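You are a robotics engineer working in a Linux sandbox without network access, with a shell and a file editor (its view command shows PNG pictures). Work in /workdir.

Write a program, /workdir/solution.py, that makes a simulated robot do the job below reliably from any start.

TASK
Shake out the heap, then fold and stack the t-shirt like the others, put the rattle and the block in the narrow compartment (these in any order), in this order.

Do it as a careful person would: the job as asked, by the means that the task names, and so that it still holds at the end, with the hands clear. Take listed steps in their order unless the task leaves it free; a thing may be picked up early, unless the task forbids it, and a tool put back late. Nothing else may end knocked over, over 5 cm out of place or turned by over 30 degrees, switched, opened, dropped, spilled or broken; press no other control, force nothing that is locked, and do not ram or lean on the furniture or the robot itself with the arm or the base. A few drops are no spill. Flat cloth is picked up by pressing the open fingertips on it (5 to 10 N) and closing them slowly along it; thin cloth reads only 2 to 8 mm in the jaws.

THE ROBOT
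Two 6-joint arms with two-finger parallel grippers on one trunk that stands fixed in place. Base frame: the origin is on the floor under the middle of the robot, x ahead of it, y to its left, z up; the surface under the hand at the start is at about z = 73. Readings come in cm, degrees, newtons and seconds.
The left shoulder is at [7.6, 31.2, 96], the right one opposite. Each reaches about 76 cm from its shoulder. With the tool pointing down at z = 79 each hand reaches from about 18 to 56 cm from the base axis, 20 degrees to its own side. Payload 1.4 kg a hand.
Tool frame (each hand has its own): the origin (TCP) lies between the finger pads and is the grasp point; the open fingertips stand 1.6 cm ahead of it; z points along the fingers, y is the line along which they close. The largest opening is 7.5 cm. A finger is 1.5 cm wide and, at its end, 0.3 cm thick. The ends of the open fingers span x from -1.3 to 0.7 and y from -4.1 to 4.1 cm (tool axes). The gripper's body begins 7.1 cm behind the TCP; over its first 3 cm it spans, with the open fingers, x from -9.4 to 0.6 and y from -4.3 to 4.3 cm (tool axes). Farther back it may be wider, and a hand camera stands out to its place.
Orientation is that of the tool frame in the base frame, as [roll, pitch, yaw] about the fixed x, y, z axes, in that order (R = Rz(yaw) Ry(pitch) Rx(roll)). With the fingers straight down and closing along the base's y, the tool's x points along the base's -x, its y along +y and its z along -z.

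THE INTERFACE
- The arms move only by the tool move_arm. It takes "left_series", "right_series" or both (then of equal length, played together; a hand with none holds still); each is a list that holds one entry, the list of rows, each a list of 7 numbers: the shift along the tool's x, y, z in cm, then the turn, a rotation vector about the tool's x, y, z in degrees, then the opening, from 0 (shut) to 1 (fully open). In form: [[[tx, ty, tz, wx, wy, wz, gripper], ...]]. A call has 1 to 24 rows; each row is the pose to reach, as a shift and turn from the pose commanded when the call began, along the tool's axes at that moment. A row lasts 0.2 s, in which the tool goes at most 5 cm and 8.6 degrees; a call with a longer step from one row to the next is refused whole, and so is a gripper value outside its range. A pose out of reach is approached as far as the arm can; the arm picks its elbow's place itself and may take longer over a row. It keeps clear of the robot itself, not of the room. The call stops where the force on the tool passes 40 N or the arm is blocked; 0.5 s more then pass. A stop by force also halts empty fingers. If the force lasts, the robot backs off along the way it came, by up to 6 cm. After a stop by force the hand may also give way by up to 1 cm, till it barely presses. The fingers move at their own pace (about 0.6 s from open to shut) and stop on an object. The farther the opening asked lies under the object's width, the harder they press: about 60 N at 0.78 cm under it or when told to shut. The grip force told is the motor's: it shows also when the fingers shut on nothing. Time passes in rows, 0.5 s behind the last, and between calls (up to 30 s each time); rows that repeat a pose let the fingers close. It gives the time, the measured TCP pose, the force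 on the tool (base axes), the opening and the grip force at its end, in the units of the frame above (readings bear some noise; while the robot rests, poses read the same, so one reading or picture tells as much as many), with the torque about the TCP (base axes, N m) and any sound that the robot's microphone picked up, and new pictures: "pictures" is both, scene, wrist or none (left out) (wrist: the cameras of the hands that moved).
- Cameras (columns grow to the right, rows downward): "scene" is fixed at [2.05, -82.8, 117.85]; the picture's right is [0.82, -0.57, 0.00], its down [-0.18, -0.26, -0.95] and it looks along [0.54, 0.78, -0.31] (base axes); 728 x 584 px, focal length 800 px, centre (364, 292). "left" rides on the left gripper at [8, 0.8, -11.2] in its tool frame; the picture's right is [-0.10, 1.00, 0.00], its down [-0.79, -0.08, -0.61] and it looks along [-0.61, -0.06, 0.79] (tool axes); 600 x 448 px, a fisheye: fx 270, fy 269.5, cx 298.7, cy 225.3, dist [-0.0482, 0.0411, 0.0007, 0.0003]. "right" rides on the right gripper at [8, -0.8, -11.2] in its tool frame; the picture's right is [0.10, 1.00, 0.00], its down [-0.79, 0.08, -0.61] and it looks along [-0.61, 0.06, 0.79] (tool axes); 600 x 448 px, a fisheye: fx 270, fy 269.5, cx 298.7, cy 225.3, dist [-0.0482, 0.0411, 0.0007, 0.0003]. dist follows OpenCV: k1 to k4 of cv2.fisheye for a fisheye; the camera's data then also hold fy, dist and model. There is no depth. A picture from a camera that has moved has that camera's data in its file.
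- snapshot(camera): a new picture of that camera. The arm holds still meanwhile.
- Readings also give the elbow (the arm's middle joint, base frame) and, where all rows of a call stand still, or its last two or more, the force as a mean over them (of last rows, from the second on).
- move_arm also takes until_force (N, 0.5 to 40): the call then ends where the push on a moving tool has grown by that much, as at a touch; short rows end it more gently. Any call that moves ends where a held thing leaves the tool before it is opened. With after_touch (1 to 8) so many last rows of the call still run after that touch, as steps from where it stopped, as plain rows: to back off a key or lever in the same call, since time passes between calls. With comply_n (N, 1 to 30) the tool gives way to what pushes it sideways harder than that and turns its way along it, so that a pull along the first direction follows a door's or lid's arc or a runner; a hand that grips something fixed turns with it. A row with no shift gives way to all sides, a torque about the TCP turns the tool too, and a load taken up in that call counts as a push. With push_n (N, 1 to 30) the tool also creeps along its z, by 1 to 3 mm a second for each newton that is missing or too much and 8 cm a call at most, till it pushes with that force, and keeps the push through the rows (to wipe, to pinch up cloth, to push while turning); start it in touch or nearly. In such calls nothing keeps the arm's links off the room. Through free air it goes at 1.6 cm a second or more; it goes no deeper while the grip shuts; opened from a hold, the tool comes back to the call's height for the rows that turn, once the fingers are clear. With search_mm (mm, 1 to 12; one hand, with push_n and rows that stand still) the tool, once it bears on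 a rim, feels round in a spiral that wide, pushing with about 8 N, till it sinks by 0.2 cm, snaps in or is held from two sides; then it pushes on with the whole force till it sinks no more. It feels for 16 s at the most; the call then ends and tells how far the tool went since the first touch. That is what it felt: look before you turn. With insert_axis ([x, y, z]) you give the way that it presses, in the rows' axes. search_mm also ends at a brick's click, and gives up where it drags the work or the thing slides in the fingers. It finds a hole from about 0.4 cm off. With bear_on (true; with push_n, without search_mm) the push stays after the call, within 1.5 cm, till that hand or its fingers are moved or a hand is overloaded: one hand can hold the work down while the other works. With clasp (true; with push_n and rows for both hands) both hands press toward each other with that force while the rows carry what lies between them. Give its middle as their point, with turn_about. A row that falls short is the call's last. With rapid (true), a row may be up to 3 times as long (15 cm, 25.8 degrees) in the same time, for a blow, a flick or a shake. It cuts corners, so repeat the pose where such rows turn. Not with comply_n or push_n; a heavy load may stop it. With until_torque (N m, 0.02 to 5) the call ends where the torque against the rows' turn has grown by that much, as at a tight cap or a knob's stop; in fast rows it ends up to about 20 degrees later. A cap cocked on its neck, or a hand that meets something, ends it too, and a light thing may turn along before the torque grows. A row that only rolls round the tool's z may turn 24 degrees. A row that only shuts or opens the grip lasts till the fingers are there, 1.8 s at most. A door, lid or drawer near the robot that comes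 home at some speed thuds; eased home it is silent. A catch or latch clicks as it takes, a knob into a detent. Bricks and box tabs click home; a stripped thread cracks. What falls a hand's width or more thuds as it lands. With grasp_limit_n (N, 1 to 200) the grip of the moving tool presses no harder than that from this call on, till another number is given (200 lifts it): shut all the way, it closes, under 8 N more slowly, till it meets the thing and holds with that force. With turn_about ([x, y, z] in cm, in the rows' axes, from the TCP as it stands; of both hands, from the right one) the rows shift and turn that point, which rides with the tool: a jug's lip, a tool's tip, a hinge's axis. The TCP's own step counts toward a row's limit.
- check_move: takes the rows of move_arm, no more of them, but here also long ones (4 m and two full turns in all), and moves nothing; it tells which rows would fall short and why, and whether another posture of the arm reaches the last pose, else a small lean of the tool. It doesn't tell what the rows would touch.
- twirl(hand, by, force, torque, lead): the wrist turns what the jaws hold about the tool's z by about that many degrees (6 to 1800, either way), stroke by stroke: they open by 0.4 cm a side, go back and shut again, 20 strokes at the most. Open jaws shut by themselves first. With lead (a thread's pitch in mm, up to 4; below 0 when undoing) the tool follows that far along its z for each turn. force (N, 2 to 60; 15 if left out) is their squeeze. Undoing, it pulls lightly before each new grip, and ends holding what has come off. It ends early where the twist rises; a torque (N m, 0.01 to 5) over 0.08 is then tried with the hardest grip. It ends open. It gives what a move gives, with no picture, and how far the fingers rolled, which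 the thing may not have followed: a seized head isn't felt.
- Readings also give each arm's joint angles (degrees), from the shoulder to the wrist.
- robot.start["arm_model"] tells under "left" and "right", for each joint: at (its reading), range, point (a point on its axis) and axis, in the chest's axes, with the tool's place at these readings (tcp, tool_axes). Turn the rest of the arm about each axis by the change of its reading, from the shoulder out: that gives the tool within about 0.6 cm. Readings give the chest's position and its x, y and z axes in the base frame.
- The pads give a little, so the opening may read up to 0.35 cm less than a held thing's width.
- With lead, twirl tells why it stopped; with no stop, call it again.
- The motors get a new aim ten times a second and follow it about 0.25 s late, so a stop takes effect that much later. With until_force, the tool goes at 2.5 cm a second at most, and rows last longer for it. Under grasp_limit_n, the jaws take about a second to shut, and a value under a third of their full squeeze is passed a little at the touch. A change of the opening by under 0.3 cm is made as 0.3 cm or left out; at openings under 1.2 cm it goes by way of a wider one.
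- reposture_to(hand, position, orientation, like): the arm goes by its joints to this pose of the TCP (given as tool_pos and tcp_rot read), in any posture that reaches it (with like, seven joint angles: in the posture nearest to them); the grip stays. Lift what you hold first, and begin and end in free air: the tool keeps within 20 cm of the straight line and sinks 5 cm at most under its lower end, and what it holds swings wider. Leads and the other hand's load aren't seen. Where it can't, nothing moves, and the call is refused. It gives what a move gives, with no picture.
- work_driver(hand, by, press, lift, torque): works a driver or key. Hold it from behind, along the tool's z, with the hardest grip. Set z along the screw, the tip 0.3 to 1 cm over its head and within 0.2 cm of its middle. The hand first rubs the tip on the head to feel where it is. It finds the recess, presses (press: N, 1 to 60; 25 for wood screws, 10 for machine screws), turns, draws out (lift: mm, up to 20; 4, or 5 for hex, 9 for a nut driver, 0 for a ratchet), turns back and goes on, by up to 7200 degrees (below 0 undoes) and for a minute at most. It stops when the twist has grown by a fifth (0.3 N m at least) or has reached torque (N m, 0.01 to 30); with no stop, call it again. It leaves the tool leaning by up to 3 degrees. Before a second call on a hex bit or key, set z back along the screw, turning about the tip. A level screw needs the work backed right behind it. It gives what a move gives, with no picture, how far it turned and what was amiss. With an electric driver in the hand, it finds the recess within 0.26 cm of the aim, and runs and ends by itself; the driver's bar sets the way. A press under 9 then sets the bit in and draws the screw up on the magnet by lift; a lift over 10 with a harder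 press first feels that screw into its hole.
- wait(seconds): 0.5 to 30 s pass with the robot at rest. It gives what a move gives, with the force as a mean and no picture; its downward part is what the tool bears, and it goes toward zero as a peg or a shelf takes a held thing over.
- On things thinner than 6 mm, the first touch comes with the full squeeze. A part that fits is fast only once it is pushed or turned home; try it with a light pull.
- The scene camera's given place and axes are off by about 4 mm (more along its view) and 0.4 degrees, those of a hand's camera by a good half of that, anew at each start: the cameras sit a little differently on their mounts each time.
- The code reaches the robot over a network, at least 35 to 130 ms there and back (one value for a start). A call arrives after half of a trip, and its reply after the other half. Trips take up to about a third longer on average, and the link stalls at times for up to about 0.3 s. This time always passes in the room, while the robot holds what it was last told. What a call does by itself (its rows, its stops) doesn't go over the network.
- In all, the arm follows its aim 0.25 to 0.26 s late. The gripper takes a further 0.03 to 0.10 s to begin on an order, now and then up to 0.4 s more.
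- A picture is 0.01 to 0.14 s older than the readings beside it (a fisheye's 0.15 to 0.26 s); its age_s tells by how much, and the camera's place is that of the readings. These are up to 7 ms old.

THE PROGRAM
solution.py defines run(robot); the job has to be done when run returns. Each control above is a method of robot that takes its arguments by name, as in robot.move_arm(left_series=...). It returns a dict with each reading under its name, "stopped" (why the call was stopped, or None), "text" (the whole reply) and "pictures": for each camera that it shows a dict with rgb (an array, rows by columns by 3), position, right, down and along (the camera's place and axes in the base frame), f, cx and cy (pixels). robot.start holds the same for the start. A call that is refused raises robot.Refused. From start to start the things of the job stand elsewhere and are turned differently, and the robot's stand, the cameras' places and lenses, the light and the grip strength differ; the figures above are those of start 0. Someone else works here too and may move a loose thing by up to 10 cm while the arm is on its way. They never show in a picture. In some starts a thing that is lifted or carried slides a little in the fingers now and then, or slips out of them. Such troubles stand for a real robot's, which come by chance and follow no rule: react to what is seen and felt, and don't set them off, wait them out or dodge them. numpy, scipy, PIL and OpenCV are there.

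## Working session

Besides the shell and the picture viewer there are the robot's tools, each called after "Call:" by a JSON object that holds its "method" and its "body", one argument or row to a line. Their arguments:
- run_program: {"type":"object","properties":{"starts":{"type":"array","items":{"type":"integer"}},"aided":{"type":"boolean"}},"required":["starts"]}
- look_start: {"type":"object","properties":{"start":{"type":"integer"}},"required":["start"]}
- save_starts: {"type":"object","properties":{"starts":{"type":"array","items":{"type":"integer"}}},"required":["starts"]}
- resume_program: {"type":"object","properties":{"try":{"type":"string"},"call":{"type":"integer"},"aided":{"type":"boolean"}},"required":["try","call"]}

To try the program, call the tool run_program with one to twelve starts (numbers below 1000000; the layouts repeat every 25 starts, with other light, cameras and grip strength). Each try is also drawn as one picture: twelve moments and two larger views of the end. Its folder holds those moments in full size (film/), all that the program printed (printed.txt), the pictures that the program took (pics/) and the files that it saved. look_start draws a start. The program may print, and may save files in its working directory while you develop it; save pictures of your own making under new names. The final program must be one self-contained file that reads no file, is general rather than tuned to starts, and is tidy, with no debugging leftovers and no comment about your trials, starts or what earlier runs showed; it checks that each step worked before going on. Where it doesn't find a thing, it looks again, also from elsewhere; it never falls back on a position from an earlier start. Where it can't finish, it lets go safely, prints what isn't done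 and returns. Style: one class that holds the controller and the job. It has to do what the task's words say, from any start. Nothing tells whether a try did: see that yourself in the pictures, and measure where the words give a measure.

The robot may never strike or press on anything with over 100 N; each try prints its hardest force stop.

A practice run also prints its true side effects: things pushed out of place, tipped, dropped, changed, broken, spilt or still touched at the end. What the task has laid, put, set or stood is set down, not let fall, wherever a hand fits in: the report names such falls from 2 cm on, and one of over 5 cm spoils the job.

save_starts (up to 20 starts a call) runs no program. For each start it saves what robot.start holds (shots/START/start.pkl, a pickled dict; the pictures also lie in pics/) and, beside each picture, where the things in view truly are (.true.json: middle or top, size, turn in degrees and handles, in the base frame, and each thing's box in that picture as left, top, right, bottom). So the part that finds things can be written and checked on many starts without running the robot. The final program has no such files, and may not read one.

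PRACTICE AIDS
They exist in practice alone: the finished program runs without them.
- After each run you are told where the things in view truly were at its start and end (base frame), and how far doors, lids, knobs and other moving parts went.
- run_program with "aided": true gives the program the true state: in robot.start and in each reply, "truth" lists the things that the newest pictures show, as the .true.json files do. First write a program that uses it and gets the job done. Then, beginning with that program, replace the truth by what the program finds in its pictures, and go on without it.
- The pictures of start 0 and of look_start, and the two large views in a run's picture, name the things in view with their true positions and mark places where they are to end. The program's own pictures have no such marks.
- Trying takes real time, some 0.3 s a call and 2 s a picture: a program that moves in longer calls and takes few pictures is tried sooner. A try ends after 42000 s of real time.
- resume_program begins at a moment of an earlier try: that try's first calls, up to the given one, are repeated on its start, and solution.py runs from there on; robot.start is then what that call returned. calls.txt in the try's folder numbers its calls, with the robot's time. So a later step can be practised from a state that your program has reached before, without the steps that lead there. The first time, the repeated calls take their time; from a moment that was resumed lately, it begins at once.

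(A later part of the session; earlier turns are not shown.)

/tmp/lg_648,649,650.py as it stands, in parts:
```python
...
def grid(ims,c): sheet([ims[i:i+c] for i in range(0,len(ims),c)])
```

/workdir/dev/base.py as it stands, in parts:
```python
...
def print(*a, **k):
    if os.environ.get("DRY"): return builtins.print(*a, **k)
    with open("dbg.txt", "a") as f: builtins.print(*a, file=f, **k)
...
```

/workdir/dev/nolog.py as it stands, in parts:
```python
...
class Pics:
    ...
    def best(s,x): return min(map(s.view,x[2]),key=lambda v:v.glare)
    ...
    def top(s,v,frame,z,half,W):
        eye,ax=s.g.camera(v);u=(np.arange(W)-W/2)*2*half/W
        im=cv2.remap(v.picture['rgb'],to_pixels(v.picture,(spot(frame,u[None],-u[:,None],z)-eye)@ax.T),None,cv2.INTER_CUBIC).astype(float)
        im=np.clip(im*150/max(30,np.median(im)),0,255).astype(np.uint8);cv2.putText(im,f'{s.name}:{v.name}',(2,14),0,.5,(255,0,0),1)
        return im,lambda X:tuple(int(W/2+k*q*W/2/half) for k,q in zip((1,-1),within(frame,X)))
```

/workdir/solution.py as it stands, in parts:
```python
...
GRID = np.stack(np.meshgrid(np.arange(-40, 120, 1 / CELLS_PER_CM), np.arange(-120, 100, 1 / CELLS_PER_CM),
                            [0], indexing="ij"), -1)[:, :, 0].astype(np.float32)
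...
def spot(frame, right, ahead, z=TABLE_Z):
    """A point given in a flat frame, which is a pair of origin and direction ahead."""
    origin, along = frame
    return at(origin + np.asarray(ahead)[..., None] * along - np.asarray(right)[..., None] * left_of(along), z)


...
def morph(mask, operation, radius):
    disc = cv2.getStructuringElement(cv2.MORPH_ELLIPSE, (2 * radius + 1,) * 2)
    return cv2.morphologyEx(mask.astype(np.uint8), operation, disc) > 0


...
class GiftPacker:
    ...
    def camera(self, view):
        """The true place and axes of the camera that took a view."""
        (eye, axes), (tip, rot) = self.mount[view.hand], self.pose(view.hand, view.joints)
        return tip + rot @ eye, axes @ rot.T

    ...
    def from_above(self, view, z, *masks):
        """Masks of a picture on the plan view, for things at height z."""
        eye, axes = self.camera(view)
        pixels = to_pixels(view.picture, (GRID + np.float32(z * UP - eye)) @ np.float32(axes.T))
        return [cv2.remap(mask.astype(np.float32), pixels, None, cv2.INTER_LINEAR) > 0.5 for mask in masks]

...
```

View /tmp/v.png

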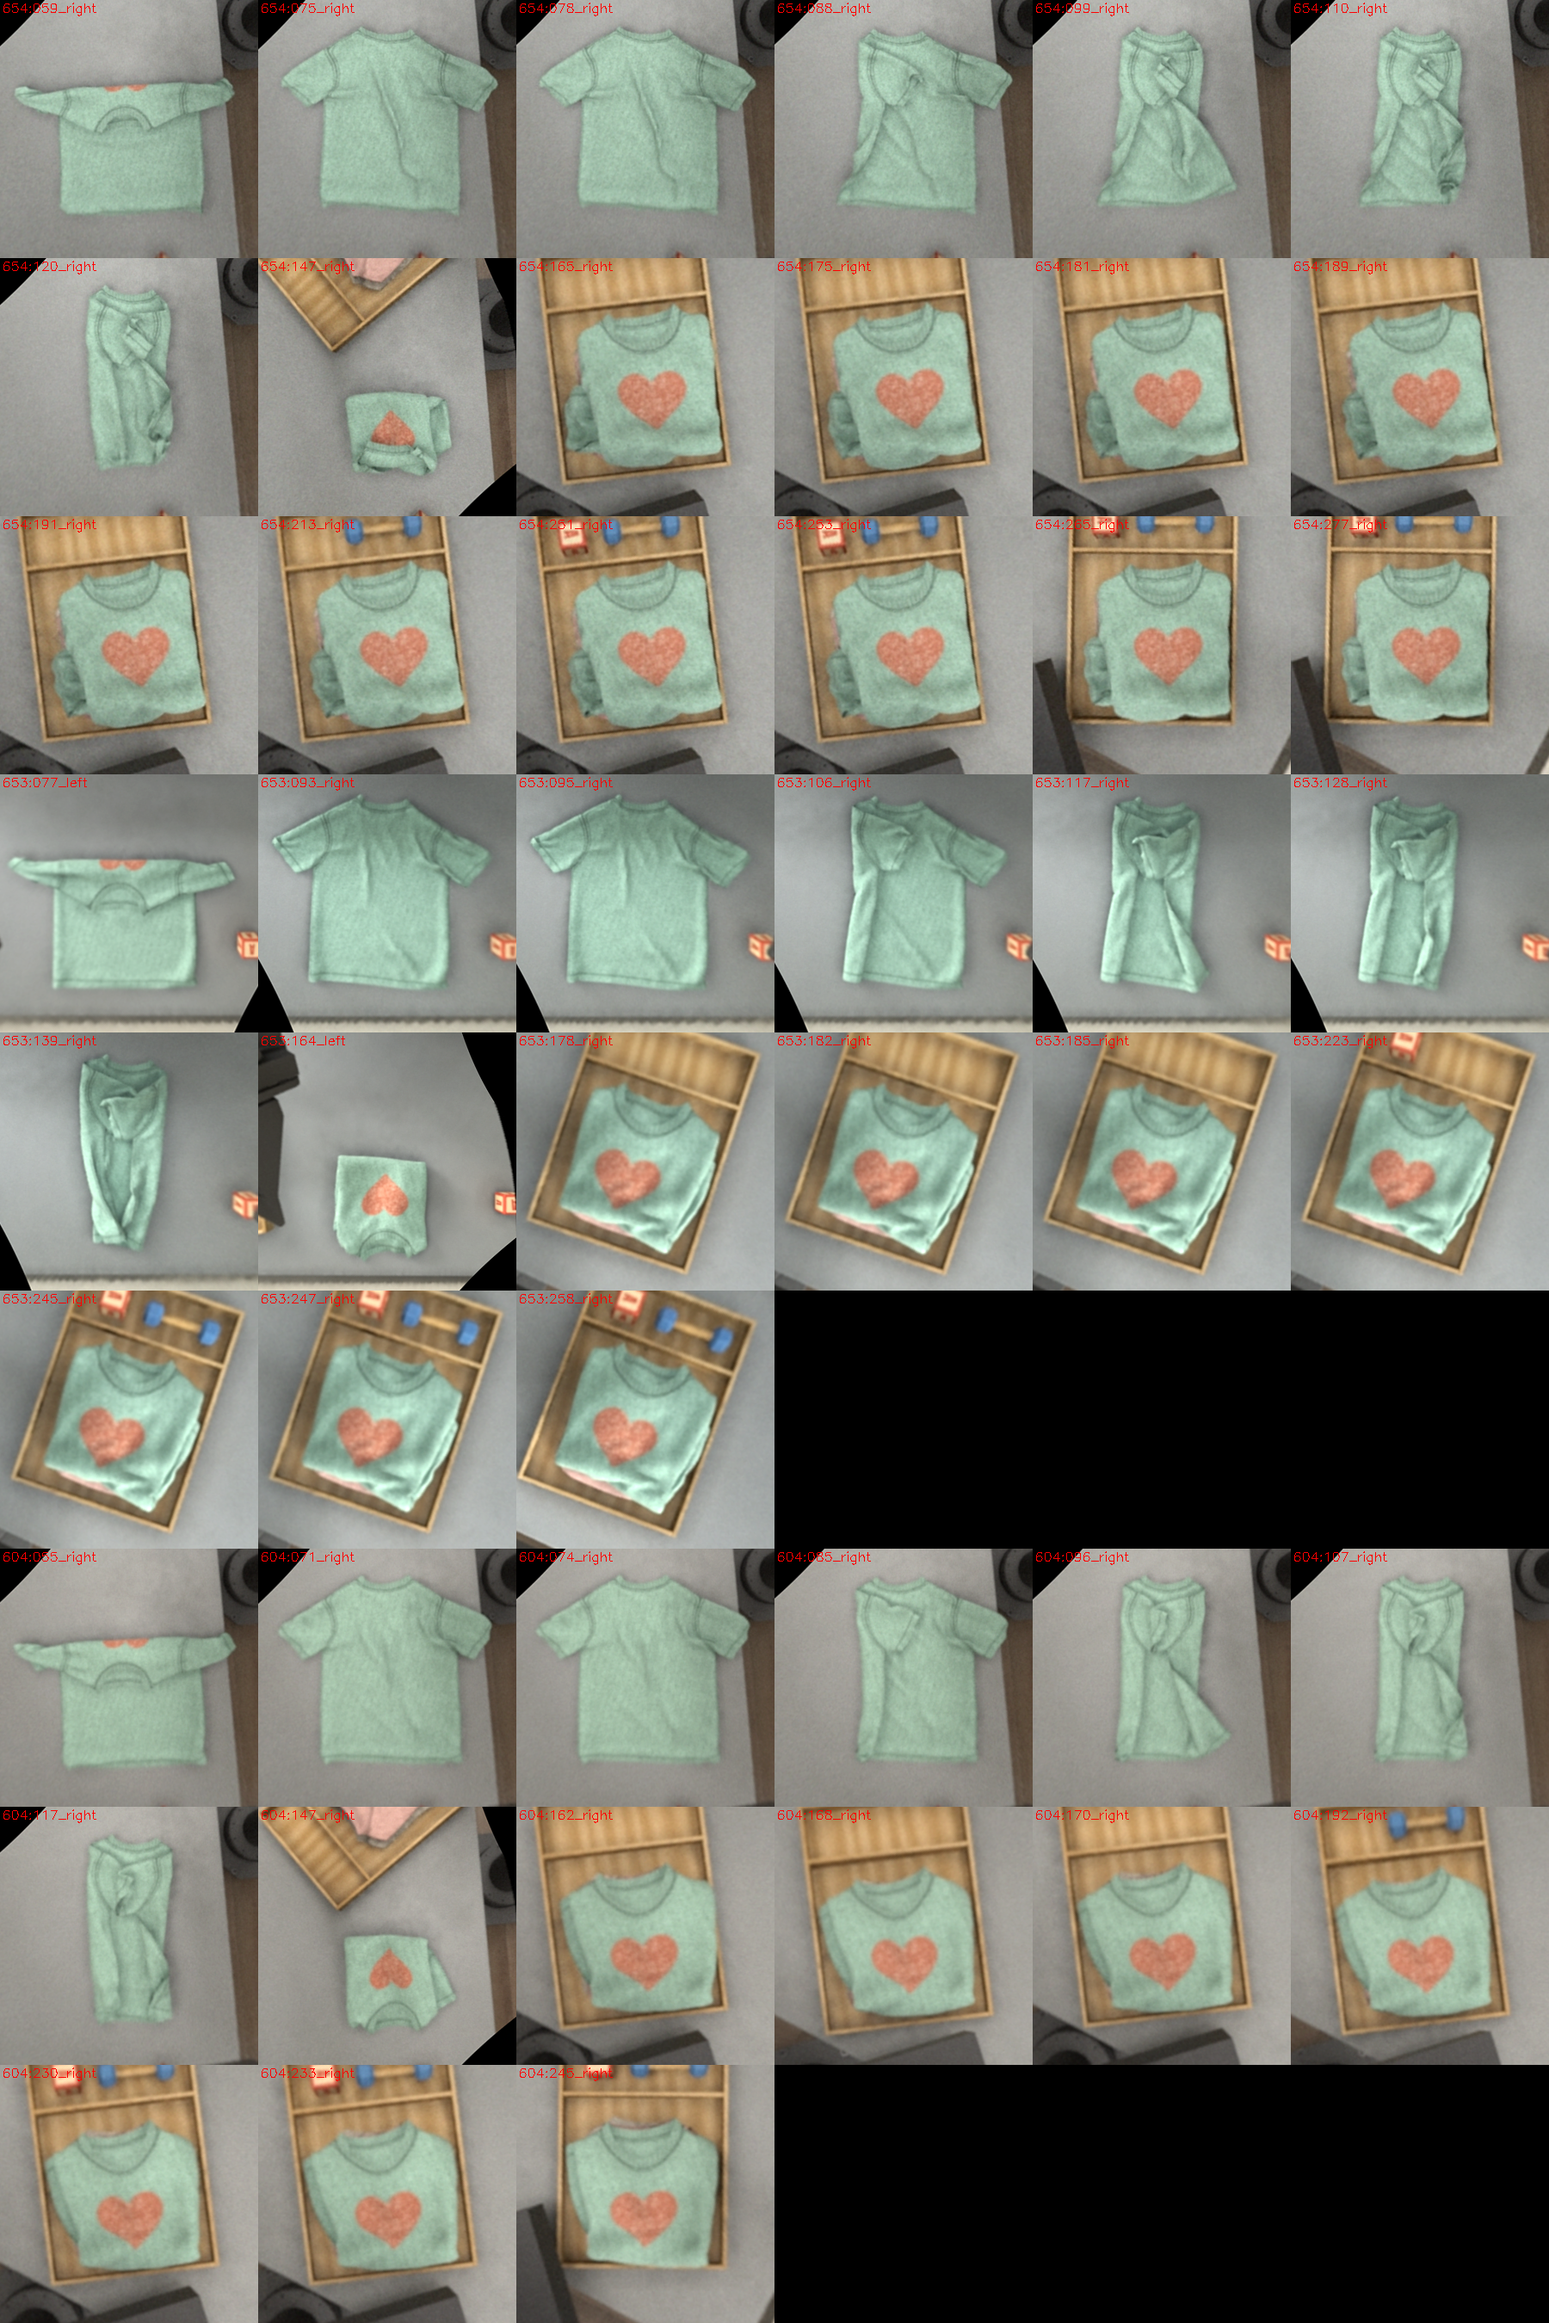

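Call:
{"method": "run_program", "body": {
  "starts": [660,661,662,663,664,665,666,667,668,669,670,671]
}}

```text
start 660: the program ran to its end; ended at 440 s after 210 calls; force stops 0; side effects: none; picture: runs/058_start660/film.png
truly, at the start (base frame, cm): green baby t-shirt middle [42.3, -37.8, 75.3], its own corners (two of the hem, then the upper outer ends) [[34.8, -32.6, 73.2], [35.3, -41.8, 74.5], [39.6, -47.9, 74.1], [47.4, -28.3, 73.1]], the middle of its top edge [47.1, -48.0, 74.5], 24% lying open; rattle middle [62.8, -11.0, 74.6], turned -171.0 degrees; narrow compartment top [31.7, -71.7, 73.6], turned -131.0 degrees; block middle [44.6, -7.8, 74.9], turned 160.0 degrees; folded baby t-shirt middle [18.0, -60.4, 76.6], turned -130.0 degrees; folded baby t-shirt middle [18.9, -60.3, 74.6], turned -132.0 degrees; wooden gift tray middle [21.9, -63.3, 74.3], turned -131.0 degrees
truly, at the end (base frame, cm): green baby t-shirt middle [16.9, -58.9, 79.1], its own corners (two of the hem, then the upper outer ends) [[22.5, -59.7, 78.3], [13.7, -65.8, 78.2], [21.2, -63.9, 78.4], [21.8, -62.2, 77.8]], the middle of its top edge [25.2, -67.2, 77.3], 32% lying open; rattle middle [29.3, -73.7, 75.2], turned 48.0 degrees; narrow compartment top [31.5, -71.0, 73.6], turned -132.0 degrees; block middle [35.3, -66.2, 75.5], turned 49.0 degrees; folded baby t-shirt middle [18.0, -59.5, 76.6], turned -131.0 degrees
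truly, parts that move: light switch rocker turns from -7 (shut) to 7 (open) degrees: -7 at the start, -7 to -7 on the way, -7 at the end

start 661: the program ran to its end; ended at 388 s after 218 calls; force stops 0; side effects: none; picture: runs/058_start661/film.png
truly, at the start (base frame, cm): green baby t-shirt middle [39.4, 13.1, 75.3], its own corners (two of the hem, then the upper outer ends) [[31.3, 9.0, 73.2], [39.6, 5.1, 74.5], [47.0, 6.0, 74.1], [33.4, 22.1, 73.1]], the middle of its top edge [50.6, 12.6, 74.5], 24% lying open; rattle middle [31.0, 39.5, 74.6], turned -40.0 degrees; narrow compartment top [58.3, -25.9, 73.6], turned -84.0 degrees; block middle [54.8, 29.7, 74.9], turned 136.0 degrees; folded baby t-shirt middle [40.7, -28.1, 76.6], turned -83.0 degrees; folded baby t-shirt middle [41.2, -27.2, 74.6], turned -86.0 degrees; wooden gift tray middle [45.5, -27.2, 74.3], turned -84.0 degrees
truly, at the end (base frame, cm): green baby t-shirt middle [39.7, -27.4, 79.0], its own corners (two of the hem, then the upper outer ends) [[46.9, -28.4, 79.1], [46.8, -33.2, 79.0], [43.5, -22.3, 79.2], [45.8, -31.3, 79.2]], the middle of its top edge [48.9, -26.3, 78.4], 25% lying open; rattle middle [58.1, -29.3, 75.2], turned -84.0 degrees; narrow compartment top [58.3, -25.9, 73.6], turned -84.0 degrees; block middle [56.9, -19.5, 75.5], turned 111.0 degrees; folded baby t-shirt middle [40.7, -28.1, 76.6], turned -83.0 degrees
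truly, parts that move: light switch rocker turns from -7 (shut) to 7 (open) degrees: -7 at the start, -7 to -7 on the way, -7 at the end
Trouble in pack toys: a move was stopped: stopped in row 8 (left hand): the held thing left the tool; the commanded pose is now the measured one.

start 662: the program ran to its end; ended at 379 s after 205 calls; force stops 0; side effects: none; picture: runs/058_start662/film.png
truly, at the start (base frame, cm): green baby t-shirt middle [47.9, 0.0, 75.3], its own corners (two of the hem, then the upper outer ends) [[39.1, -2.3, 73.2], [46.2, -7.9, 74.5], [53.7, -8.7, 74.1], [44.1, 10.0, 73.1]], the middle of its top edge [58.7, -3.1, 74.5], 24% lying open; rattle middle [51.4, 37.2, 74.6], turned -173.0 degrees; narrow compartment top [65.9, -32.3, 73.6], turned -84.0 degrees; block middle [38.1, 42.5, 74.9], turned -71.0 degrees; folded baby t-shirt middle [48.3, -34.6, 76.6], turned -83.0 degrees; folded baby t-shirt middle [48.8, -33.7, 74.6], turned -85.0 degrees; wooden gift tray middle [53.1, -33.7, 74.3], turned -84.0 degrees
truly, at the end (base frame, cm): green baby t-shirt middle [48.1, -33.6, 79.1], its own corners (two of the hem, then the upper outer ends) [[54.4, -32.2, 79.1], [54.8, -33.6, 79.0], [51.9, -28.0, 79.3], [47.5, -30.8, 78.6]], the middle of its top edge [57.6, -33.6, 77.7], 26% lying open; rattle middle [65.3, -35.6, 75.2], turned -83.0 degrees; narrow compartment top [65.3, -31.4, 73.6], turned -83.0 degrees; block middle [64.3, -25.2, 75.5], turned -173.0 degrees; folded baby t-shirt middle [47.8, -34.0, 76.6], turned -82.0 degrees
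truly, parts that move: light switch rocker turns from -7 (shut) to 7 (open) degrees: -7 at the start, -7 to -7 on the way, -7 at the end
Trouble in pack toys: a move was stopped: stopped in row 3 (left hand): the held thing left the tool; the commanded pose is now the measured one.

start 663: the program ran to its end; ended at 369 s after 192 calls; force stops 0; side effects: none; picture: runs/058_start663/film.png
truly, at the start (base frame, cm): green baby t-shirt middle [39.8, -33.7, 75.3], its own corners (two of the hem, then the upper outer ends) [[31.2, -31.1, 73.2], [34.4, -39.6, 74.6], [40.4, -44.1, 74.2], [41.7, -23.1, 73.1]], the middle of its top edge [47.5, -41.9, 74.5], 24% lying open; rattle middle [62.1, -0.6, 74.6], turned 71.0 degrees; narrow compartment top [36.0, -59.3, 73.6], turned -130.0 degrees; block middle [46.8, -15.6, 74.9], turned -51.0 degrees; folded baby t-shirt middle [22.3, -48.1, 76.6], turned -129.0 degrees; folded baby t-shirt middle [23.2, -47.9, 74.6], turned -132.0 degrees; wooden gift tray middle [26.2, -51.0, 74.3], turned -130.0 degrees
truly, at the end (base frame, cm): green baby t-shirt middle [25.3, -50.0, 79.0], its own corners (two of the hem, then the upper outer ends) [[31.5, -51.9, 78.8], [28.2, -56.9, 78.6], [29.8, -51.1, 78.2], [27.6, -47.5, 79.6]], the middle of its top edge [34.0, -55.8, 77.8], 29% lying open; rattle middle [37.2, -63.6, 75.2], turned -130.0 degrees; narrow compartment top [39.5, -61.6, 73.6], turned -130.0 degrees; block middle [43.0, -55.8, 75.5], turned -130.0 degrees; folded baby t-shirt middle [25.8, -50.4, 76.6], turned -129.0 degrees; folded baby t-shirt middle [26.7, -50.2, 74.6], turned -132.0 degrees; wooden gift tray middle [29.7, -53.2, 74.3], turned -130.0 degrees
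truly, parts that move: light switch rocker turns from -7 (shut) to 7 (open) degrees: -7 at the start, -7 to -7 on the way, -7 at the end

start 664: the program ran to its end; ended at 460 s after 245 calls; force stops 0; side effects: none; picture: runs/058_start664/film.png
truly, at the start (base frame, cm): green baby t-shirt middle [35.7, -5.0, 75.3], its own corners (two of the hem, then the upper outer ends) [[27.2, -8.3, 73.2], [35.0, -13.0, 74.5], [42.5, -12.9, 74.1], [30.7, 4.5, 73.1]], the middle of its top edge [46.8, -6.8, 74.5], 24% lying open; rattle middle [34.6, 18.8, 74.6], turned -57.0 degrees; narrow compartment top [57.2, -48.5, 73.6], turned -110.0 degrees; block middle [28.5, 33.4, 74.9], turned -99.0 degrees; folded baby t-shirt middle [40.4, -42.6, 76.6], turned -109.0 degrees; folded baby t-shirt middle [40.7, -42.4, 74.6], turned -112.0 degrees; wooden gift tray middle [45.1, -44.0, 74.3], turned -110.0 degrees
truly, at the end (base frame, cm): green baby t-shirt middle [42.8, 7.0, 73.5], its own corners (two of the hem, then the upper outer ends) [[38.6, 30.8, 73.6], [48.6, 7.4, 73.1], [32.6, -9.2, 73.5], [61.6, 16.1, 74.0]], the middle of its top edge [51.8, -5.7, 73.2], 67% lying open; rattle middle [56.3, -52.7, 75.2], turned -110.0 degrees; narrow compartment top [57.2, -48.5, 73.6], turned -110.0 degrees; block middle [58.6, -43.0, 75.5], turned 73.0 degrees; folded baby t-shirt middle [40.4, -42.6, 76.6], turned -109.0 degrees; light switch rocker middle [68.5, 42.0, 114.3], turned to -7.0 degrees (shut -7.0, open 7.0)
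truly, parts that move: light switch rocker turns from -7 (shut) to 7 (open) degrees: -7 at the start, -7 to -7 on the way, -7 at the end
Trouble in spread: the shirt did not fall open.
Trouble in spread: a move was stopped: stopped in row 9 (left hand): the held thing left the tool; the commanded pose is now the measured one.
Trouble in spread: the shirt does not lie open.
Trouble in spread: the shirt does not lie open.
Not done: folding and stacking the shirt neatly (the shirt does not lie open).

start 665: the program ran to its end; ended at 518 s after 285 calls; force stops 0; side effects: none; picture: runs/058_start665/film.png
truly, at the start (base frame, cm): green baby t-shirt middle [34.4, -34.5, 75.3], its own corners (two of the hem, then the upper outer ends) [[25.5, -32.8, 73.2], [29.6, -40.9, 74.5], [36.1, -44.7, 74.1], [35.2, -23.7, 73.1]], the middle of its top edge [43.0, -41.8, 74.5], 24% lying open; rattle middle [63.1, -6.3, 74.6], turned -94.0 degrees; narrow compartment top [21.3, -71.4, 73.6], turned -111.0 degrees; block middle [51.4, 4.5, 74.9], turned -53.0 degrees; folded baby t-shirt middle [4.7, -65.3, 76.6], turned -110.0 degrees; wooden gift tray middle [9.4, -66.7, 74.3], turned -111.0 degrees; folded baby t-shirt middle [5.5, -64.7, 74.6], turned -113.0 degrees
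truly, at the end (base frame, cm): green baby t-shirt middle [3.7, -65.8, 79.2], its own corners (two of the hem, then the upper outer ends) [[10.1, -66.3, 79.5], [7.1, -66.3, 78.2], [11.5, -64.9, 79.7], [4.5, -67.0, 79.4]], the middle of its top edge [13.9, -69.1, 77.7], 29% lying open; rattle middle [20.4, -73.4, 75.2], turned 70.0 degrees; narrow compartment top [21.5, -71.7, 73.6], turned -111.0 degrees; block middle [23.2, -65.3, 75.5], turned -109.0 degrees; folded baby t-shirt middle [4.7, -65.8, 76.6], turned -109.0 degrees
truly, parts that move: light switch rocker turns from -7 (shut) to 7 (open) degrees: -7 at the start, -7 to -7 on the way, -7 at the end
Trouble in take stock: the heap or the tray was not found.

start 666: the program ran to its end; ended at 370 s after 192 calls; force stops 0; side effects: none; picture: runs/058_start666/film.png
truly, at the start (base frame, cm): green baby t-shirt middle [44.7, -28.9, 75.3], its own corners (two of the hem, then the upper outer ends) [[36.1, -31.8, 73.2], [43.7, -36.9, 74.5], [51.2, -37.1, 74.1], [40.2, -19.2, 73.1]], the middle of its top edge [55.8, -31.1, 74.5], 24% lying open; rattle middle [40.7, -4.9, 74.6], turned -47.0 degrees; narrow compartment top [64.3, -59.4, 73.6], turned -83.0 degrees; block middle [51.2, 15.9, 74.9], turned -176.0 degrees; folded baby t-shirt middle [46.7, -61.9, 76.6], turned -82.0 degrees
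truly, at the end (base frame, cm): green baby t-shirt middle [44.7, -59.8, 79.1], its own corners (two of the hem, then the upper outer ends) [[49.7, -52.0, 77.8], [49.6, -62.0, 78.7], [50.1, -55.9, 79.8], [47.9, -60.0, 78.1]], the middle of its top edge [55.2, -58.0, 77.8], 29% lying open; rattle middle [63.9, -60.9, 75.2], turned -83.0 degrees; narrow compartment top [63.9, -58.4, 73.6], turned -83.0 degrees; block middle [63.2, -51.6, 75.5], turned 158.0 degrees
truly, parts that move: light switch rocker turns from -7 (shut) to 7 (open) degrees: -7 at the start, -7 to -7 on the way, -7 at the end

start 667: the program ran to its end; ended at 423 s after 215 calls; force stops 0; side effects: none; picture: runs/058_start667/film.png
truly, at the start (base frame, cm): green baby t-shirt middle [48.4, 0.1, 75.3], its own corners (two of the hem, then the upper outer ends) [[39.3, 0.2, 73.2], [44.9, -7.1, 74.5], [51.9, -9.7, 74.1], [47.3, 10.8, 73.1]], the middle of its top edge [58.1, -5.5, 74.5], 24% lying open; rattle middle [36.8, 30.0, 74.6], turned 152.0 degrees; narrow compartment top [66.0, -41.6, 73.6], turned -105.0 degrees; block middle [41.2, 45.6, 74.9], turned 61.0 degrees; folded baby t-shirt middle [48.8, -37.3, 76.6], turned -104.0 degrees; folded baby t-shirt middle [49.2, -37.0, 74.6], turned -107.0 degrees; wooden gift tray middle [53.6, -38.2, 74.3], turned -105.0 degrees
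truly, at the end (base frame, cm): green baby t-shirt middle [47.9, -36.2, 78.9], its own corners (two of the hem, then the upper outer ends) [[55.6, -35.5, 79.5], [50.6, -43.0, 78.6], [54.2, -34.1, 79.7], [51.2, -38.9, 78.5]], the middle of its top edge [58.4, -39.1, 77.8], 31% lying open; rattle middle [65.3, -44.8, 75.2], turned -104.0 degrees; narrow compartment top [66.2, -41.0, 73.6], turned -104.0 degrees; block middle [67.8, -34.6, 75.5], turned -73.0 degrees; folded baby t-shirt middle [48.9, -37.0, 76.6], turned -103.0 degrees; folded baby t-shirt middle [49.3, -36.6, 74.6], turned -105.0 degrees; wooden gift tray middle [53.7, -37.8, 74.3], turned -104.0 degrees
truly, parts that move: light switch rocker turns from -7 (shut) to 7 (open) degrees: -7 at the start, -7 to -7 on the way, -7 at the end

start 668: the program ran to its end; ended at 424 s after 228 calls; force stops 0; side effects: none; picture: runs/058_start668/film.png
truly, at the start (base frame, cm): green baby t-shirt middle [47.2, 10.0, 75.3], its own corners (two of the hem, then the upper outer ends) [[38.1, 11.0, 73.2], [42.8, 3.2, 74.5], [49.6, -0.1, 74.1], [47.1, 20.8, 73.1]], the middle of its top edge [56.2, 3.4, 74.5], 24% lying open; rattle middle [49.8, 37.0, 74.6], turned 31.0 degrees; narrow compartment top [71.1, -21.1, 73.6], turned -93.0 degrees; block middle [31.7, 39.4, 74.9], turned 151.0 degrees; folded baby t-shirt middle [53.3, -20.6, 76.6], turned -92.0 degrees; folded baby t-shirt middle [53.9, -20.1, 74.6], turned -94.0 degrees; wooden gift tray middle [58.2, -20.5, 74.3], turned -93.0 degrees
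truly, at the end (base frame, cm): green baby t-shirt middle [51.1, -21.7, 79.0], its own corners (two of the hem, then the upper outer ends) [[57.7, -23.1, 78.5], [57.5, -23.1, 79.2], [54.0, -18.2, 79.4], [56.2, -23.8, 79.0]], the middle of its top edge [60.6, -20.6, 78.6], 27% lying open; rattle middle [70.1, -25.6, 75.2], turned -90.0 degrees; narrow compartment top [70.2, -21.5, 73.6], turned -91.0 degrees; block middle [69.7, -15.3, 75.5], turned 15.0 degrees; folded baby t-shirt middle [52.5, -21.8, 76.6], turned -89.0 degrees; folded baby t-shirt middle [53.1, -21.3, 74.6], turned -92.0 degrees; wooden gift tray middle [57.3, -21.4, 74.3], turned -91.0 degrees
truly, parts that move: light switch rocker turns from -7 (shut) to 7 (open) degrees: -7 at the start, -7 to -7 on the way, -7 at the end

start 669: the program ran to its end; ended at 427 s after 224 calls; force stops 0; side effects: none; picture: runs/058_start669/film.png
truly, at the start (base frame, cm): green baby t-shirt middle [36.6, -39.6, 75.3], its own corners (two of the hem, then the upper outer ends) [[29.1, -34.4, 73.2], [29.5, -43.5, 74.5], [33.9, -49.6, 74.1], [41.6, -30.1, 73.1]], the middle of its top edge [41.4, -49.7, 74.5], 24% lying open; rattle middle [66.1, -15.3, 74.6], turned -34.0 degrees; narrow compartment top [21.3, -74.3, 73.6], turned -120.0 degrees; block middle [41.0, -12.0, 74.9], turned -97.0 degrees
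truly, at the end (base frame, cm): green baby t-shirt middle [6.3, -66.2, 79.0], its own corners (two of the hem, then the upper outer ends) [[12.5, -67.9, 78.8], [10.1, -74.5, 78.0], [12.2, -66.5, 79.1], [8.1, -67.0, 78.3]], the middle of its top edge [15.5, -70.3, 77.6], 30% lying open; rattle middle [20.4, -77.6, 75.2], turned -119.0 degrees; narrow compartment top [22.2, -74.3, 73.6], turned -120.0 degrees; block middle [25.0, -68.5, 75.5], turned -120.0 degrees; folded baby t-shirt middle [6.5, -65.8, 76.6], turned -118.0 degrees
truly, parts that move: light switch rocker turns from -7 (shut) to 7 (open) degrees: -7 at the start, -7 to -7 on the way, -7 at the end

start 670: the program ran to its end; ended at 426 s after 209 calls; force stops 0; side effects: none; picture: runs/058_start670/film.png
truly, at the start (base frame, cm): green baby t-shirt middle [42.9, -33.2, 75.3], its own corners (two of the hem, then the upper outer ends) [[35.5, -27.9, 73.2], [35.9, -37.0, 74.5], [40.1, -43.2, 74.1], [48.1, -23.8, 73.1]], the middle of its top edge [47.6, -43.4, 74.5], 24% lying open; rattle middle [58.5, -16.2, 74.6], turned -109.0 degrees; narrow compartment top [22.1, -68.9, 73.6], turned -159.0 degrees; block middle [53.2, 7.6, 74.9], turned 27.0 degrees; folded baby t-shirt middle [15.4, -52.5, 76.6], turned -158.0 degrees; folded baby t-shirt middle [15.8, -52.5, 74.6], turned -160.0 degrees; wooden gift tray middle [17.5, -56.9, 74.3], turned -159.0 degrees
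truly, at the end (base frame, cm): green baby t-shirt middle [14.9, -56.5, 79.0], its own corners (two of the hem, then the upper outer ends) [[17.6, -61.7, 78.8], [10.7, -61.5, 78.9], [19.4, -60.8, 79.4], [14.8, -63.4, 77.8]], the middle of its top edge [17.9, -67.0, 77.4], 30% lying open; rattle middle [18.6, -74.1, 75.2], turned 19.0 degrees; narrow compartment top [21.5, -73.6, 73.6], turned -162.0 degrees; block middle [27.2, -70.4, 75.5], turned 19.0 degrees; folded baby t-shirt middle [15.6, -56.9, 76.6], turned -160.0 degrees; folded baby t-shirt middle [15.9, -57.0, 74.6], turned -163.0 degrees; wooden gift tray middle [17.5, -61.4, 74.3], turned -162.0 degrees
truly, parts that move: light switch rocker turns from -7 (shut) to 7 (open) degrees: -7 at the start, -7 to -7 on the way, -7 at the end
Trouble in pack toys: a move was stopped: stopped in row 4 (right hand): the held thing left the tool; the commanded pose is now the measured one.

start 671: the program ran to its end; ended at 382 s after 203 calls; force stops 0; side effects: none; picture: runs/058_start671/film.png
truly, at the start (base frame, cm): green baby t-shirt middle [34.6, -14.1, 75.3], its own corners (two of the hem, then the upper outer ends) [[25.5, -13.2, 73.2], [30.3, -21.0, 74.5], [37.1, -24.2, 74.1], [34.4, -3.4, 73.1]], the middle of its top edge [43.7, -20.6, 74.5], 24% lying open; rattle middle [48.5, 19.7, 74.6], turned -20.0 degrees; narrow compartment top [50.2, -55.7, 73.6], turned -101.0 degrees; block middle [58.2, 29.9, 74.9], turned 85.0 degrees; folded baby t-shirt middle [32.7, -52.8, 76.6], turned -100.0 degrees; folded baby t-shirt middle [33.2, -52.4, 74.6], turned -102.0 degrees; wooden gift tray middle [37.5, -53.3, 74.3], turned -101.0 degrees
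truly, at the end (base frame, cm): green baby t-shirt middle [32.4, -51.5, 79.1], its own corners (two of the hem, then the upper outer ends) [[36.3, -52.3, 78.2], [37.5, -55.8, 78.5], [38.5, -49.0, 79.2], [36.2, -54.6, 78.2]], the middle of its top edge [42.1, -54.9, 77.6], 27% lying open; rattle middle [49.2, -58.7, 75.2], turned 78.0 degrees; narrow compartment top [49.9, -55.0, 73.6], turned -102.0 degrees; block middle [51.7, -49.1, 75.5], turned 3.0 degrees
truly, parts that move: light switch rocker turns from -7 (shut) to 7 (open) degrees: -7 at the start, -7 to -7 on the way, -7 at the end
```

```bash
cd /workdir/dev; cat > pj.sh <<'E'
run=$1; shift; rm -f /tmp/j_*
for s in "$@"; do (sed "s#/tmp/v.png#/tmp/j_$s.png#" lg.py > /tmp/lg_$s.py; sed "s#^from lg import \*#exec(open('/tmp/lg_$s.py').read())#" judge.py > /tmp/judge_$s.py; python /tmp/judge_$s.py $run $s > /tmp/j_$s.txt 2>&1) & done; wait; cat /tmp/j_*.txt | cut -c1-200
python -c "
import cv2,numpy as np,glob
I=[cv2.imread(f) for f in sorted(glob.glob('/tmp/j_*.png'))];w=max(i.shape[1] for i in I)
cv2.imwrite('/tmp/v.png',np.vstack([np.pad(i,((0,0),(0,w-i.shape[1]),(0,0))) for i in I]))"
E
bash pj.sh 058 660,661,662 663,664,665 666,667,668 669,670,671
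```

```text
660 size 19.5x21.6 edges [0.5 0.9 0.4 1.3] out 0.9 slant 4 | size 19.7x20.5 edges [ 0.8  0.9 -0.2  0.8] out 1.1 slant 21
661 size 16.4x19.7 edges [ 0.1 -1.7  0.1 -0.3] out 0.6 slant 4 | size 16.5x19.4 edges [ 0.1 -1.6  0.3 -0.8] out 0.7 slant 4
662 size 16.7x19.9 edges [-1.  -0.3 -1.1  1.1] out 1.4 slant 3 | size 16.7x20.0 edges [-0.9 -0.4 -1.2  1.3] out 1.3 slant 3
663 size 18.5x20.0 edges [ 0.3  0.3 -0.4  0.6] out 1.0 slant 13 | size 18.6x20.0 edges [ 0.3  0.3 -0.5  0.5] out 0.9 slant 13
664 ValueError('zero-size array to reduction | ValueError('zero-size array to reduction
Traceback (most recent call last):
  File "/tmp/judge_663,664,665.py", line 23, in <module>
    home=g.see_tray([V[n]]) or g.see_tray(V);g.tray=home;p0=g.see_pile(V[n]);off=within(home,p0[0]);da=azimuth(p0[1])-azimuth(home[1])
                                                            ~~~~~~~~~~^^^^^^
  File "sol", line 875, in see_pile
  File "sol", line 503, in pile
  File "sol", line 126, in spot
TypeError: cannot unpack non-iterable NoneType object
666 size 18.0x20.4 edges [ 1.2 -1.2  0.6 -0.1] out 0.9 slant 12 | size 18.3x20.3 edges [ 1.4 -1.1  0.4  0. ] out 1.1 slant 21
667 size 20.3x21.1 edges [1.3 1.  0.7 0.5] out 1.6 slant 4 | size 20.1x20.9 edges [1.3 0.8 0.6 0.4] out 1.5 slant 4
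668 size 18.3x19.0 edges [ 0.7 -0.5  0.3 -1.2] out 0.6 slant 3 | size 18.3x18.8 edges [ 0.8 -0.6  0.1 -1.2] out 0.7 slant 3
669 size 19.4x19.5 edges [ 0.7  0.8 -0.6  0.3] out 1.6 slant 13 | size 19.8x20.5 edges [ 0.9  0.9 -0.5  1.1] out 1.5 slant 7
670 size 18.4x21.1 edges [-0.4  0.8  0.6  0.6] out 0.9 slant 13 | size 18.7x21.6 edges [-0.3  1.   0.8  0.9] out 0.7 slant 5
671 size 17.8x20.3 edges [-0.2  0.  -0.7  1. ] out 1.3 slant 3 | size 18.0x20.2 edges [-0.   0.  -0.6  0.9] out 1.0 slant 11
```

View /tmp/v.png

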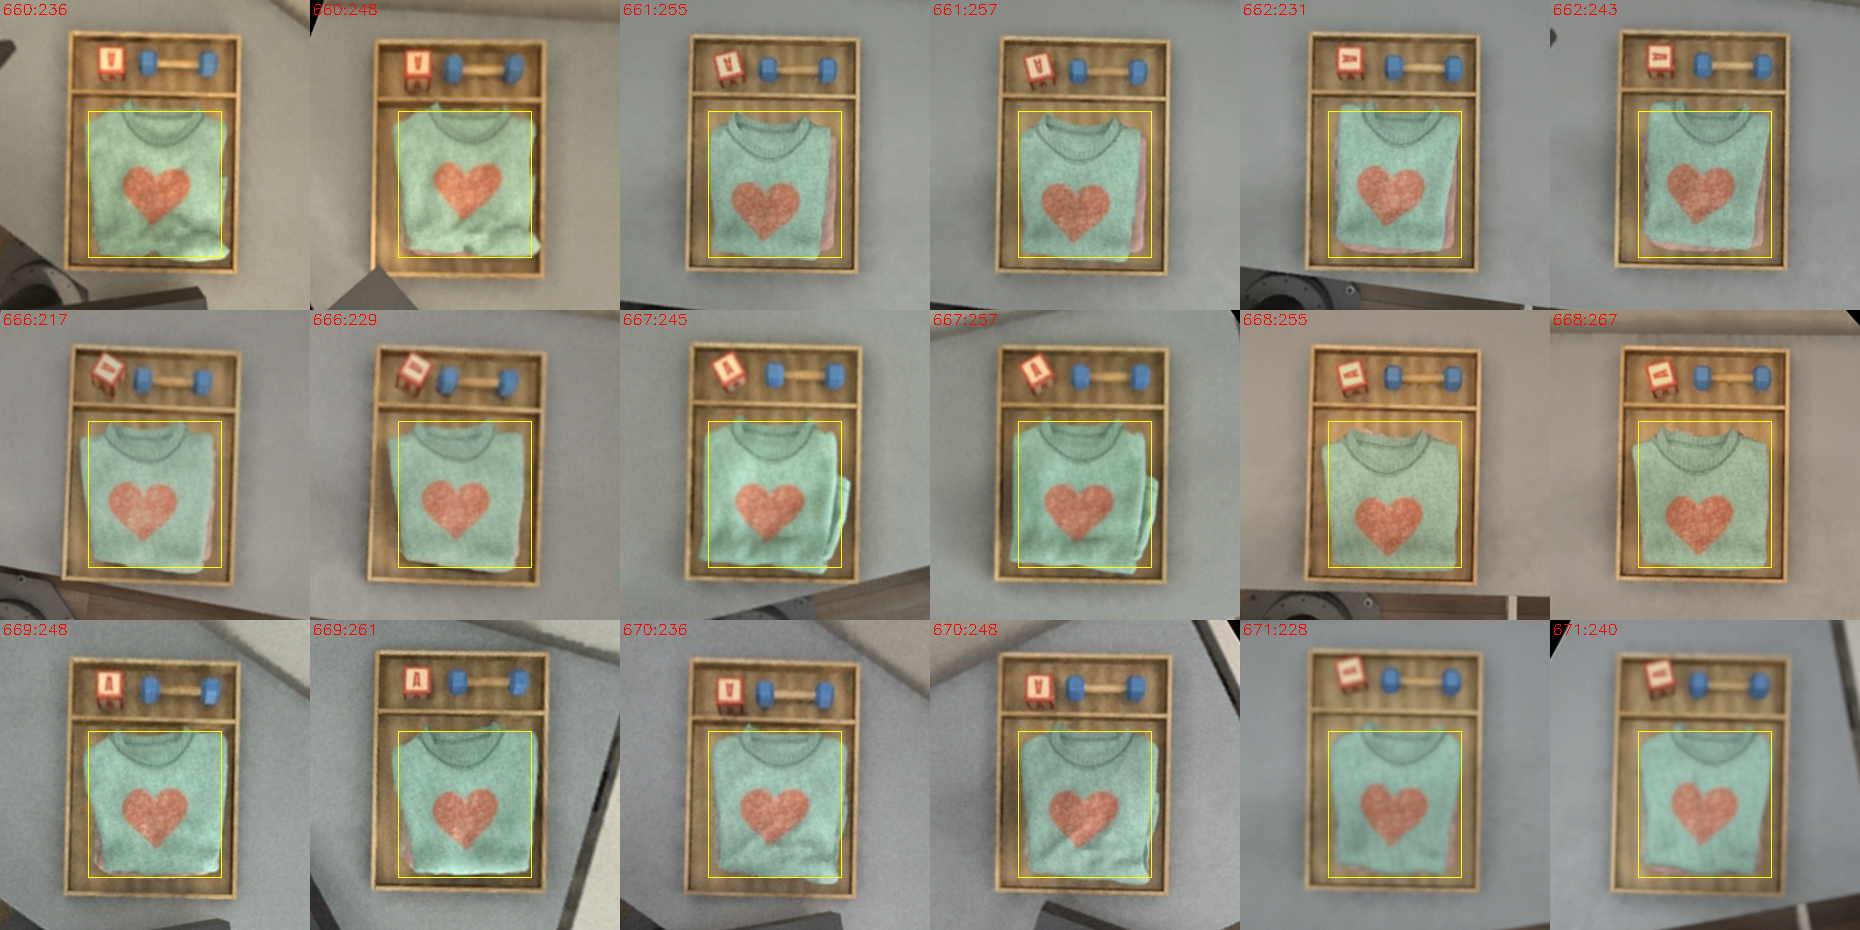

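```bash
cd /workdir/dev; sed -n 1060,1206p ../solution.py; python - <<'E'
from nolog import *
P=Pics('058','664');g=P.g;ims=[];print(P.plan)
for x in P.G[P.first-2:]:
    v=P.best(x);eye,ax=g.camera(v)
    if eye[2]<98: continue
    c=GRID[morph(g.from_above(v,74.5,v.cloth)[0],cv2.MORPH_OPEN,2)]
    if len(c)<2000: continue
    ims.append(P.top(v,(spot(P.plan,0,17),P.plan[1]),74,36,260)[0])
grid(ims[:21],7)
E
```

```text
    def pass_over(self, grip, pull):
        """With the right hand, draw a piece of the shirt toward the left one, which can't reach it."""
        tip, rot = self.pinch({"right": grip}, 0.45, 10)["right"]
        self.trace([{"right": (tip + pull * t + 1.2 * UP, rot)} for t in (0.2, 1)], 2.5)
        self.release({"right": 1.5 * unit(pull)}, 0.4)

    def heap_grips(self, heading, slack):
        """Grips on the two tips that stick out farthest from the heap, about along a heading from right to left."""
        cloth = self.see_cloth(ring(at(self.heap, 75), 16), 74, ["right"])
        angles = np.arange(-slack, slack + 1, 2)
        ways = toward(heading + angles)
        way = ways[np.argmax(np.ptp(cloth @ ways.T, axis=0) - (angles / 35) ** 2)]
        left, right = farthest(cloth, way), farthest(cloth, -way)
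        way = unit(left - right)
        cuff = cloth[length(cloth - left - 1.7 * left_of(way)) < 3].mean(0) - 0.5 * way
        inward = -toward(azimuth(way) + 22)
        return {"left": (cuff, inward, azimuth(inward), 90),
                "right": (right + 1.75 * way - 0.45 * left_of(way), 0.1 * way, azimuth(way) + 80, 45)}

    def pick_heap(self):
        """Take the heap by both sleeves, after drawing it over by the left one if the left hand can't reach that."""
        grips = self.heap_grips(azimuth(self.table[1]) + 108, 60)
        for _ in range(2):
            cuff, inward, _, _ = grips["left"]
            if length(cuff - ROOT["left"]) < 65:
                break
            pull = unit(unit(at(ROOT["left"] - cuff, 0)) - 0.5 * inward) * (length(cuff - ROOT["left"]) - 59)
            self.pass_over(grips["left"], pull)
            self.heap = self.heap + pull / 2
            grips = self.heap_grips(azimuth(cuff + pull / 2 - grips["right"][0]), 12)
        held = self.pinch(grips, 0.55, 15, 0.17)
        self.heap = None
        return held

    def pick_sleeves(self, shirt):
        """Take a badly laid shirt by its outermost ends on the table, to shake it out once more."""
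        cloth, grips = self.see_shirt(shirt), {}
        along = self.face_hem(cloth, shirt)[1]
        cloth = cloth[(outside(cloth, *self.table, TABLE_SIZE) < 0) & (cloth @ along > np.median(cloth @ along) - 3)]
        for hand in HANDS:
            out = spot((0, along), 0.97 * SIDE[hand], 0.26, 0)
            grips[hand] = cloth[length(cloth - farthest(cloth, out)) < 3.7].mean(0), -out, azimuth(out), 90
        return self.pinch(grips, 0.55, 15)

    def shake_out(self, held, shirt):
        """Hold the shirt up by its sleeves, shake it, and lay it down from the hem to the shoulders."""
        span, middle = held["left"][0] - held["right"][0], (held["left"][0] + held["right"][0]) / 2
        across = -left_of(shirt[1])
        swivel = wrap(azimuth(across) - azimuth(span))
        rots = {hand: tool(azimuth(rot[:, 1]) - 98 + swivel, 10) for hand, (_, rot) in held.items()}

        def station(half, ahead, z, *more):
            tips = {hand: self.within_reach(hand, spot(shirt, half * SIDE[hand] - 1.6, ahead, z)) for hand in HANDS}
            best, _ = self.choose({hand: self.bent(hand, [tip + shift for shift in (0, *more)], rots[hand], across)
                                   for hand, tip in tips.items()})
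            return {hand: (tips[hand], best[hand]) for hand in HANDS}

        rise = [{hand: (at(middle + (spot(shirt, 0, 21) - middle) * t, z)
                        + SIDE[hand] * max(half, length(span) / 2) * toward(azimuth(span) + swivel * t),
                        turn("z", swivel * t) @ held[hand][1]) for hand in HANDS}
                for t, z, half in ((0, 84, 0), (0.3, 97, 13.5), (0.7, 105, 16))]
        swing = 4 * shirt[1]
        self.trace(rise + [station(max(19, length(span) / 2), 21, 109), station(23, 21, 109, swing, -swing)])
        half = length(self.measured("left") - self.measured("right")) / 2
        self.shake(HANDS, swing)
        laying = (-3, 103.5), (-2.3, 99), (1.5, 90.7), (15.5, 77), (24.5, 74)
        self.trace([station(half, ahead, z) for ahead, z in laying], 3.5)
        if min(map(self.width, HANDS)) < 0.05:
            raise RuntimeError("a sleeve slipped out of the fingers")
        self.release({hand: 0.3 * SIDE[hand] * across for hand in HANDS}, 0.5)

    def see_shirt(self, shirt, z=73.5):
        return self.see_cloth(spot(shirt, *SHIRT.T), z)

    @staticmethod
    def face_hem(cloth, shirt):
        """The shirt's frame, turned square to its hem if the outline shows that as a long straight edge."""
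        ways = toward(azimuth(shirt[1]) + np.arange(-36, 37, 2))
        ahead = cloth @ ways.T
        widths = (ahead < ahead.min(0) + 3).sum(0) / (3 * CELLS_PER_CM ** 2)
        return shirt[0], ways[widths.argmax()] if widths.max() > 22 else shirt[1]

    @staticmethod
    def align(cloth, frame, levels):
        """A frame moved to the cloth's rear end, and midway between its sides as they run at these levels."""
        for _ in range(2):
            x, y = within(frame, cloth)
            rear = np.percentile(y[np.abs(x - np.median(x)) < 8], 0.7)
            levels = [level for level in levels if np.any(np.abs(y - rear - level) < 0.5)]
            middles = [np.percentile(x[np.abs(y - rear - level) < 0.5], [0, 100]).mean() for level in levels]
            slope = np.clip(np.polyfit(levels, middles, 1)[0], -0.12, 0.12)
            offset = np.median(middles - slope * np.array(levels))
            frame = spot(frame, offset, rear, 0), unit(frame[1] - left_of(frame[1]) * slope)
        return frame

    def brush(self, shirt, strokes, deeper):
        """Hold the shirt down near its hem with the left hand, and sweep its flaps open with the right."""
        yaw, lean = combinations(range(-120, 121, 10), range(18, 47, 4))
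        cost = 0.3 * np.abs(yaw) + np.abs(lean - 42)
        hold = spot(shirt, 3, 5.5, TABLE_Z + 0.2)
        points = {"left": nearer(hold, ROOT["left"], 66.5), "right": spot(shirt, *strokes[0].start, strokes[0].z)}
        if length(points["left"] - hold) > 4.5:
            raise RuntimeError("the shirt lies out of the left hand's reach")
        sideways = {hand: tool(azimuth(shirt[1]) + 100 * SIDE[hand] + yaw, lean) for hand in HANDS}
        rots, _ = self.choose({hand: ([point, point + 6 * UP], sideways[hand], cost) for hand, point in points.items()})
        self.opening = dict.fromkeys(HANDS, 0.0)
        self.reach({hand: (points[hand] + 6 * UP, rots[hand]) for hand in HANDS})
        self.lower({"left": (points["left"], rots["left"])})
        with suppress(RuntimeError):
            for stroke in strokes:
                stations = [{"right": (spot(shirt, *place, stroke.z - deeper + rise), rots["right"])}
                            for place, rises in ((stroke.start, (5, 0.8, 0)), (stroke.end, (0, 6))) for rise in rises]
                self.trace(stations[:2], 3.5)
                self.trace(stations[2:], 2.5)
        self.trace([{"right": (spot(shirt, *place, TABLE_Z + 8), rots["right"])}
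                    for place in (strokes[-1].end, (-8, 27))])
        self.shift(["left"], 9 * UP)

    def covers(self, cloth, shirt, places, slack=0.5):
        """Whether there is cloth at these places of the shirt's frame, as far as they lie on the table."""
        points = spot(shirt, *np.transpose(places))
        on_table = outside(points, *self.table, TABLE_SIZE) < -1
        return all(length(cloth - point).min() < slack for point in points[on_table])

    def smooth(self, shirt):
        """Stroke the laid shirt open, harder each time unless that drags it round. Returns its frame."""
        cloth, strokes, deeper = self.see_shirt(shirt), STROKES[:3], 0.0
        if not self.covers(cloth, shirt, [(8, 8), (-8, 8), (8, 18), (-8, 18)]):
            raise RuntimeError("the shirt did not fall open")
        shirt = self.align(cloth, shirt, range(3, 15))
        for slack in (0.5, 2, 3.5):
            self.brush(shirt, strokes, deeper)
            cloth, before = self.see_shirt(shirt), azimuth(shirt[1])
            shirt = self.align(cloth, self.face_hem(cloth, shirt), range(3, 19))
            if not self.covers(cloth, shirt, [(11, 3), (-11, 3), (11, 16), (-11, 16)]):
                break
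            strokes = [stroke for stroke in STROKES if not self.covers(cloth, shirt, stroke.opens, slack)]
            if not strokes:
                return shirt
            deeper += 0.13 if abs(wrap(azimuth(shirt[1]) - before)) < 5 else -0.2
        raise RuntimeError("the shirt does not lie open")

    def spread(self, planned):
        """Shake the shirt out and lay it flat. Returns its frame."""
        self.shake_out(self.pick_heap() if self.heap is not None else self.pick_sleeves(planned), planned)
        return self.smooth(planned)

(array([60.4,  9.8,  0. ]), array([-1.,  0.,  0.]))
```

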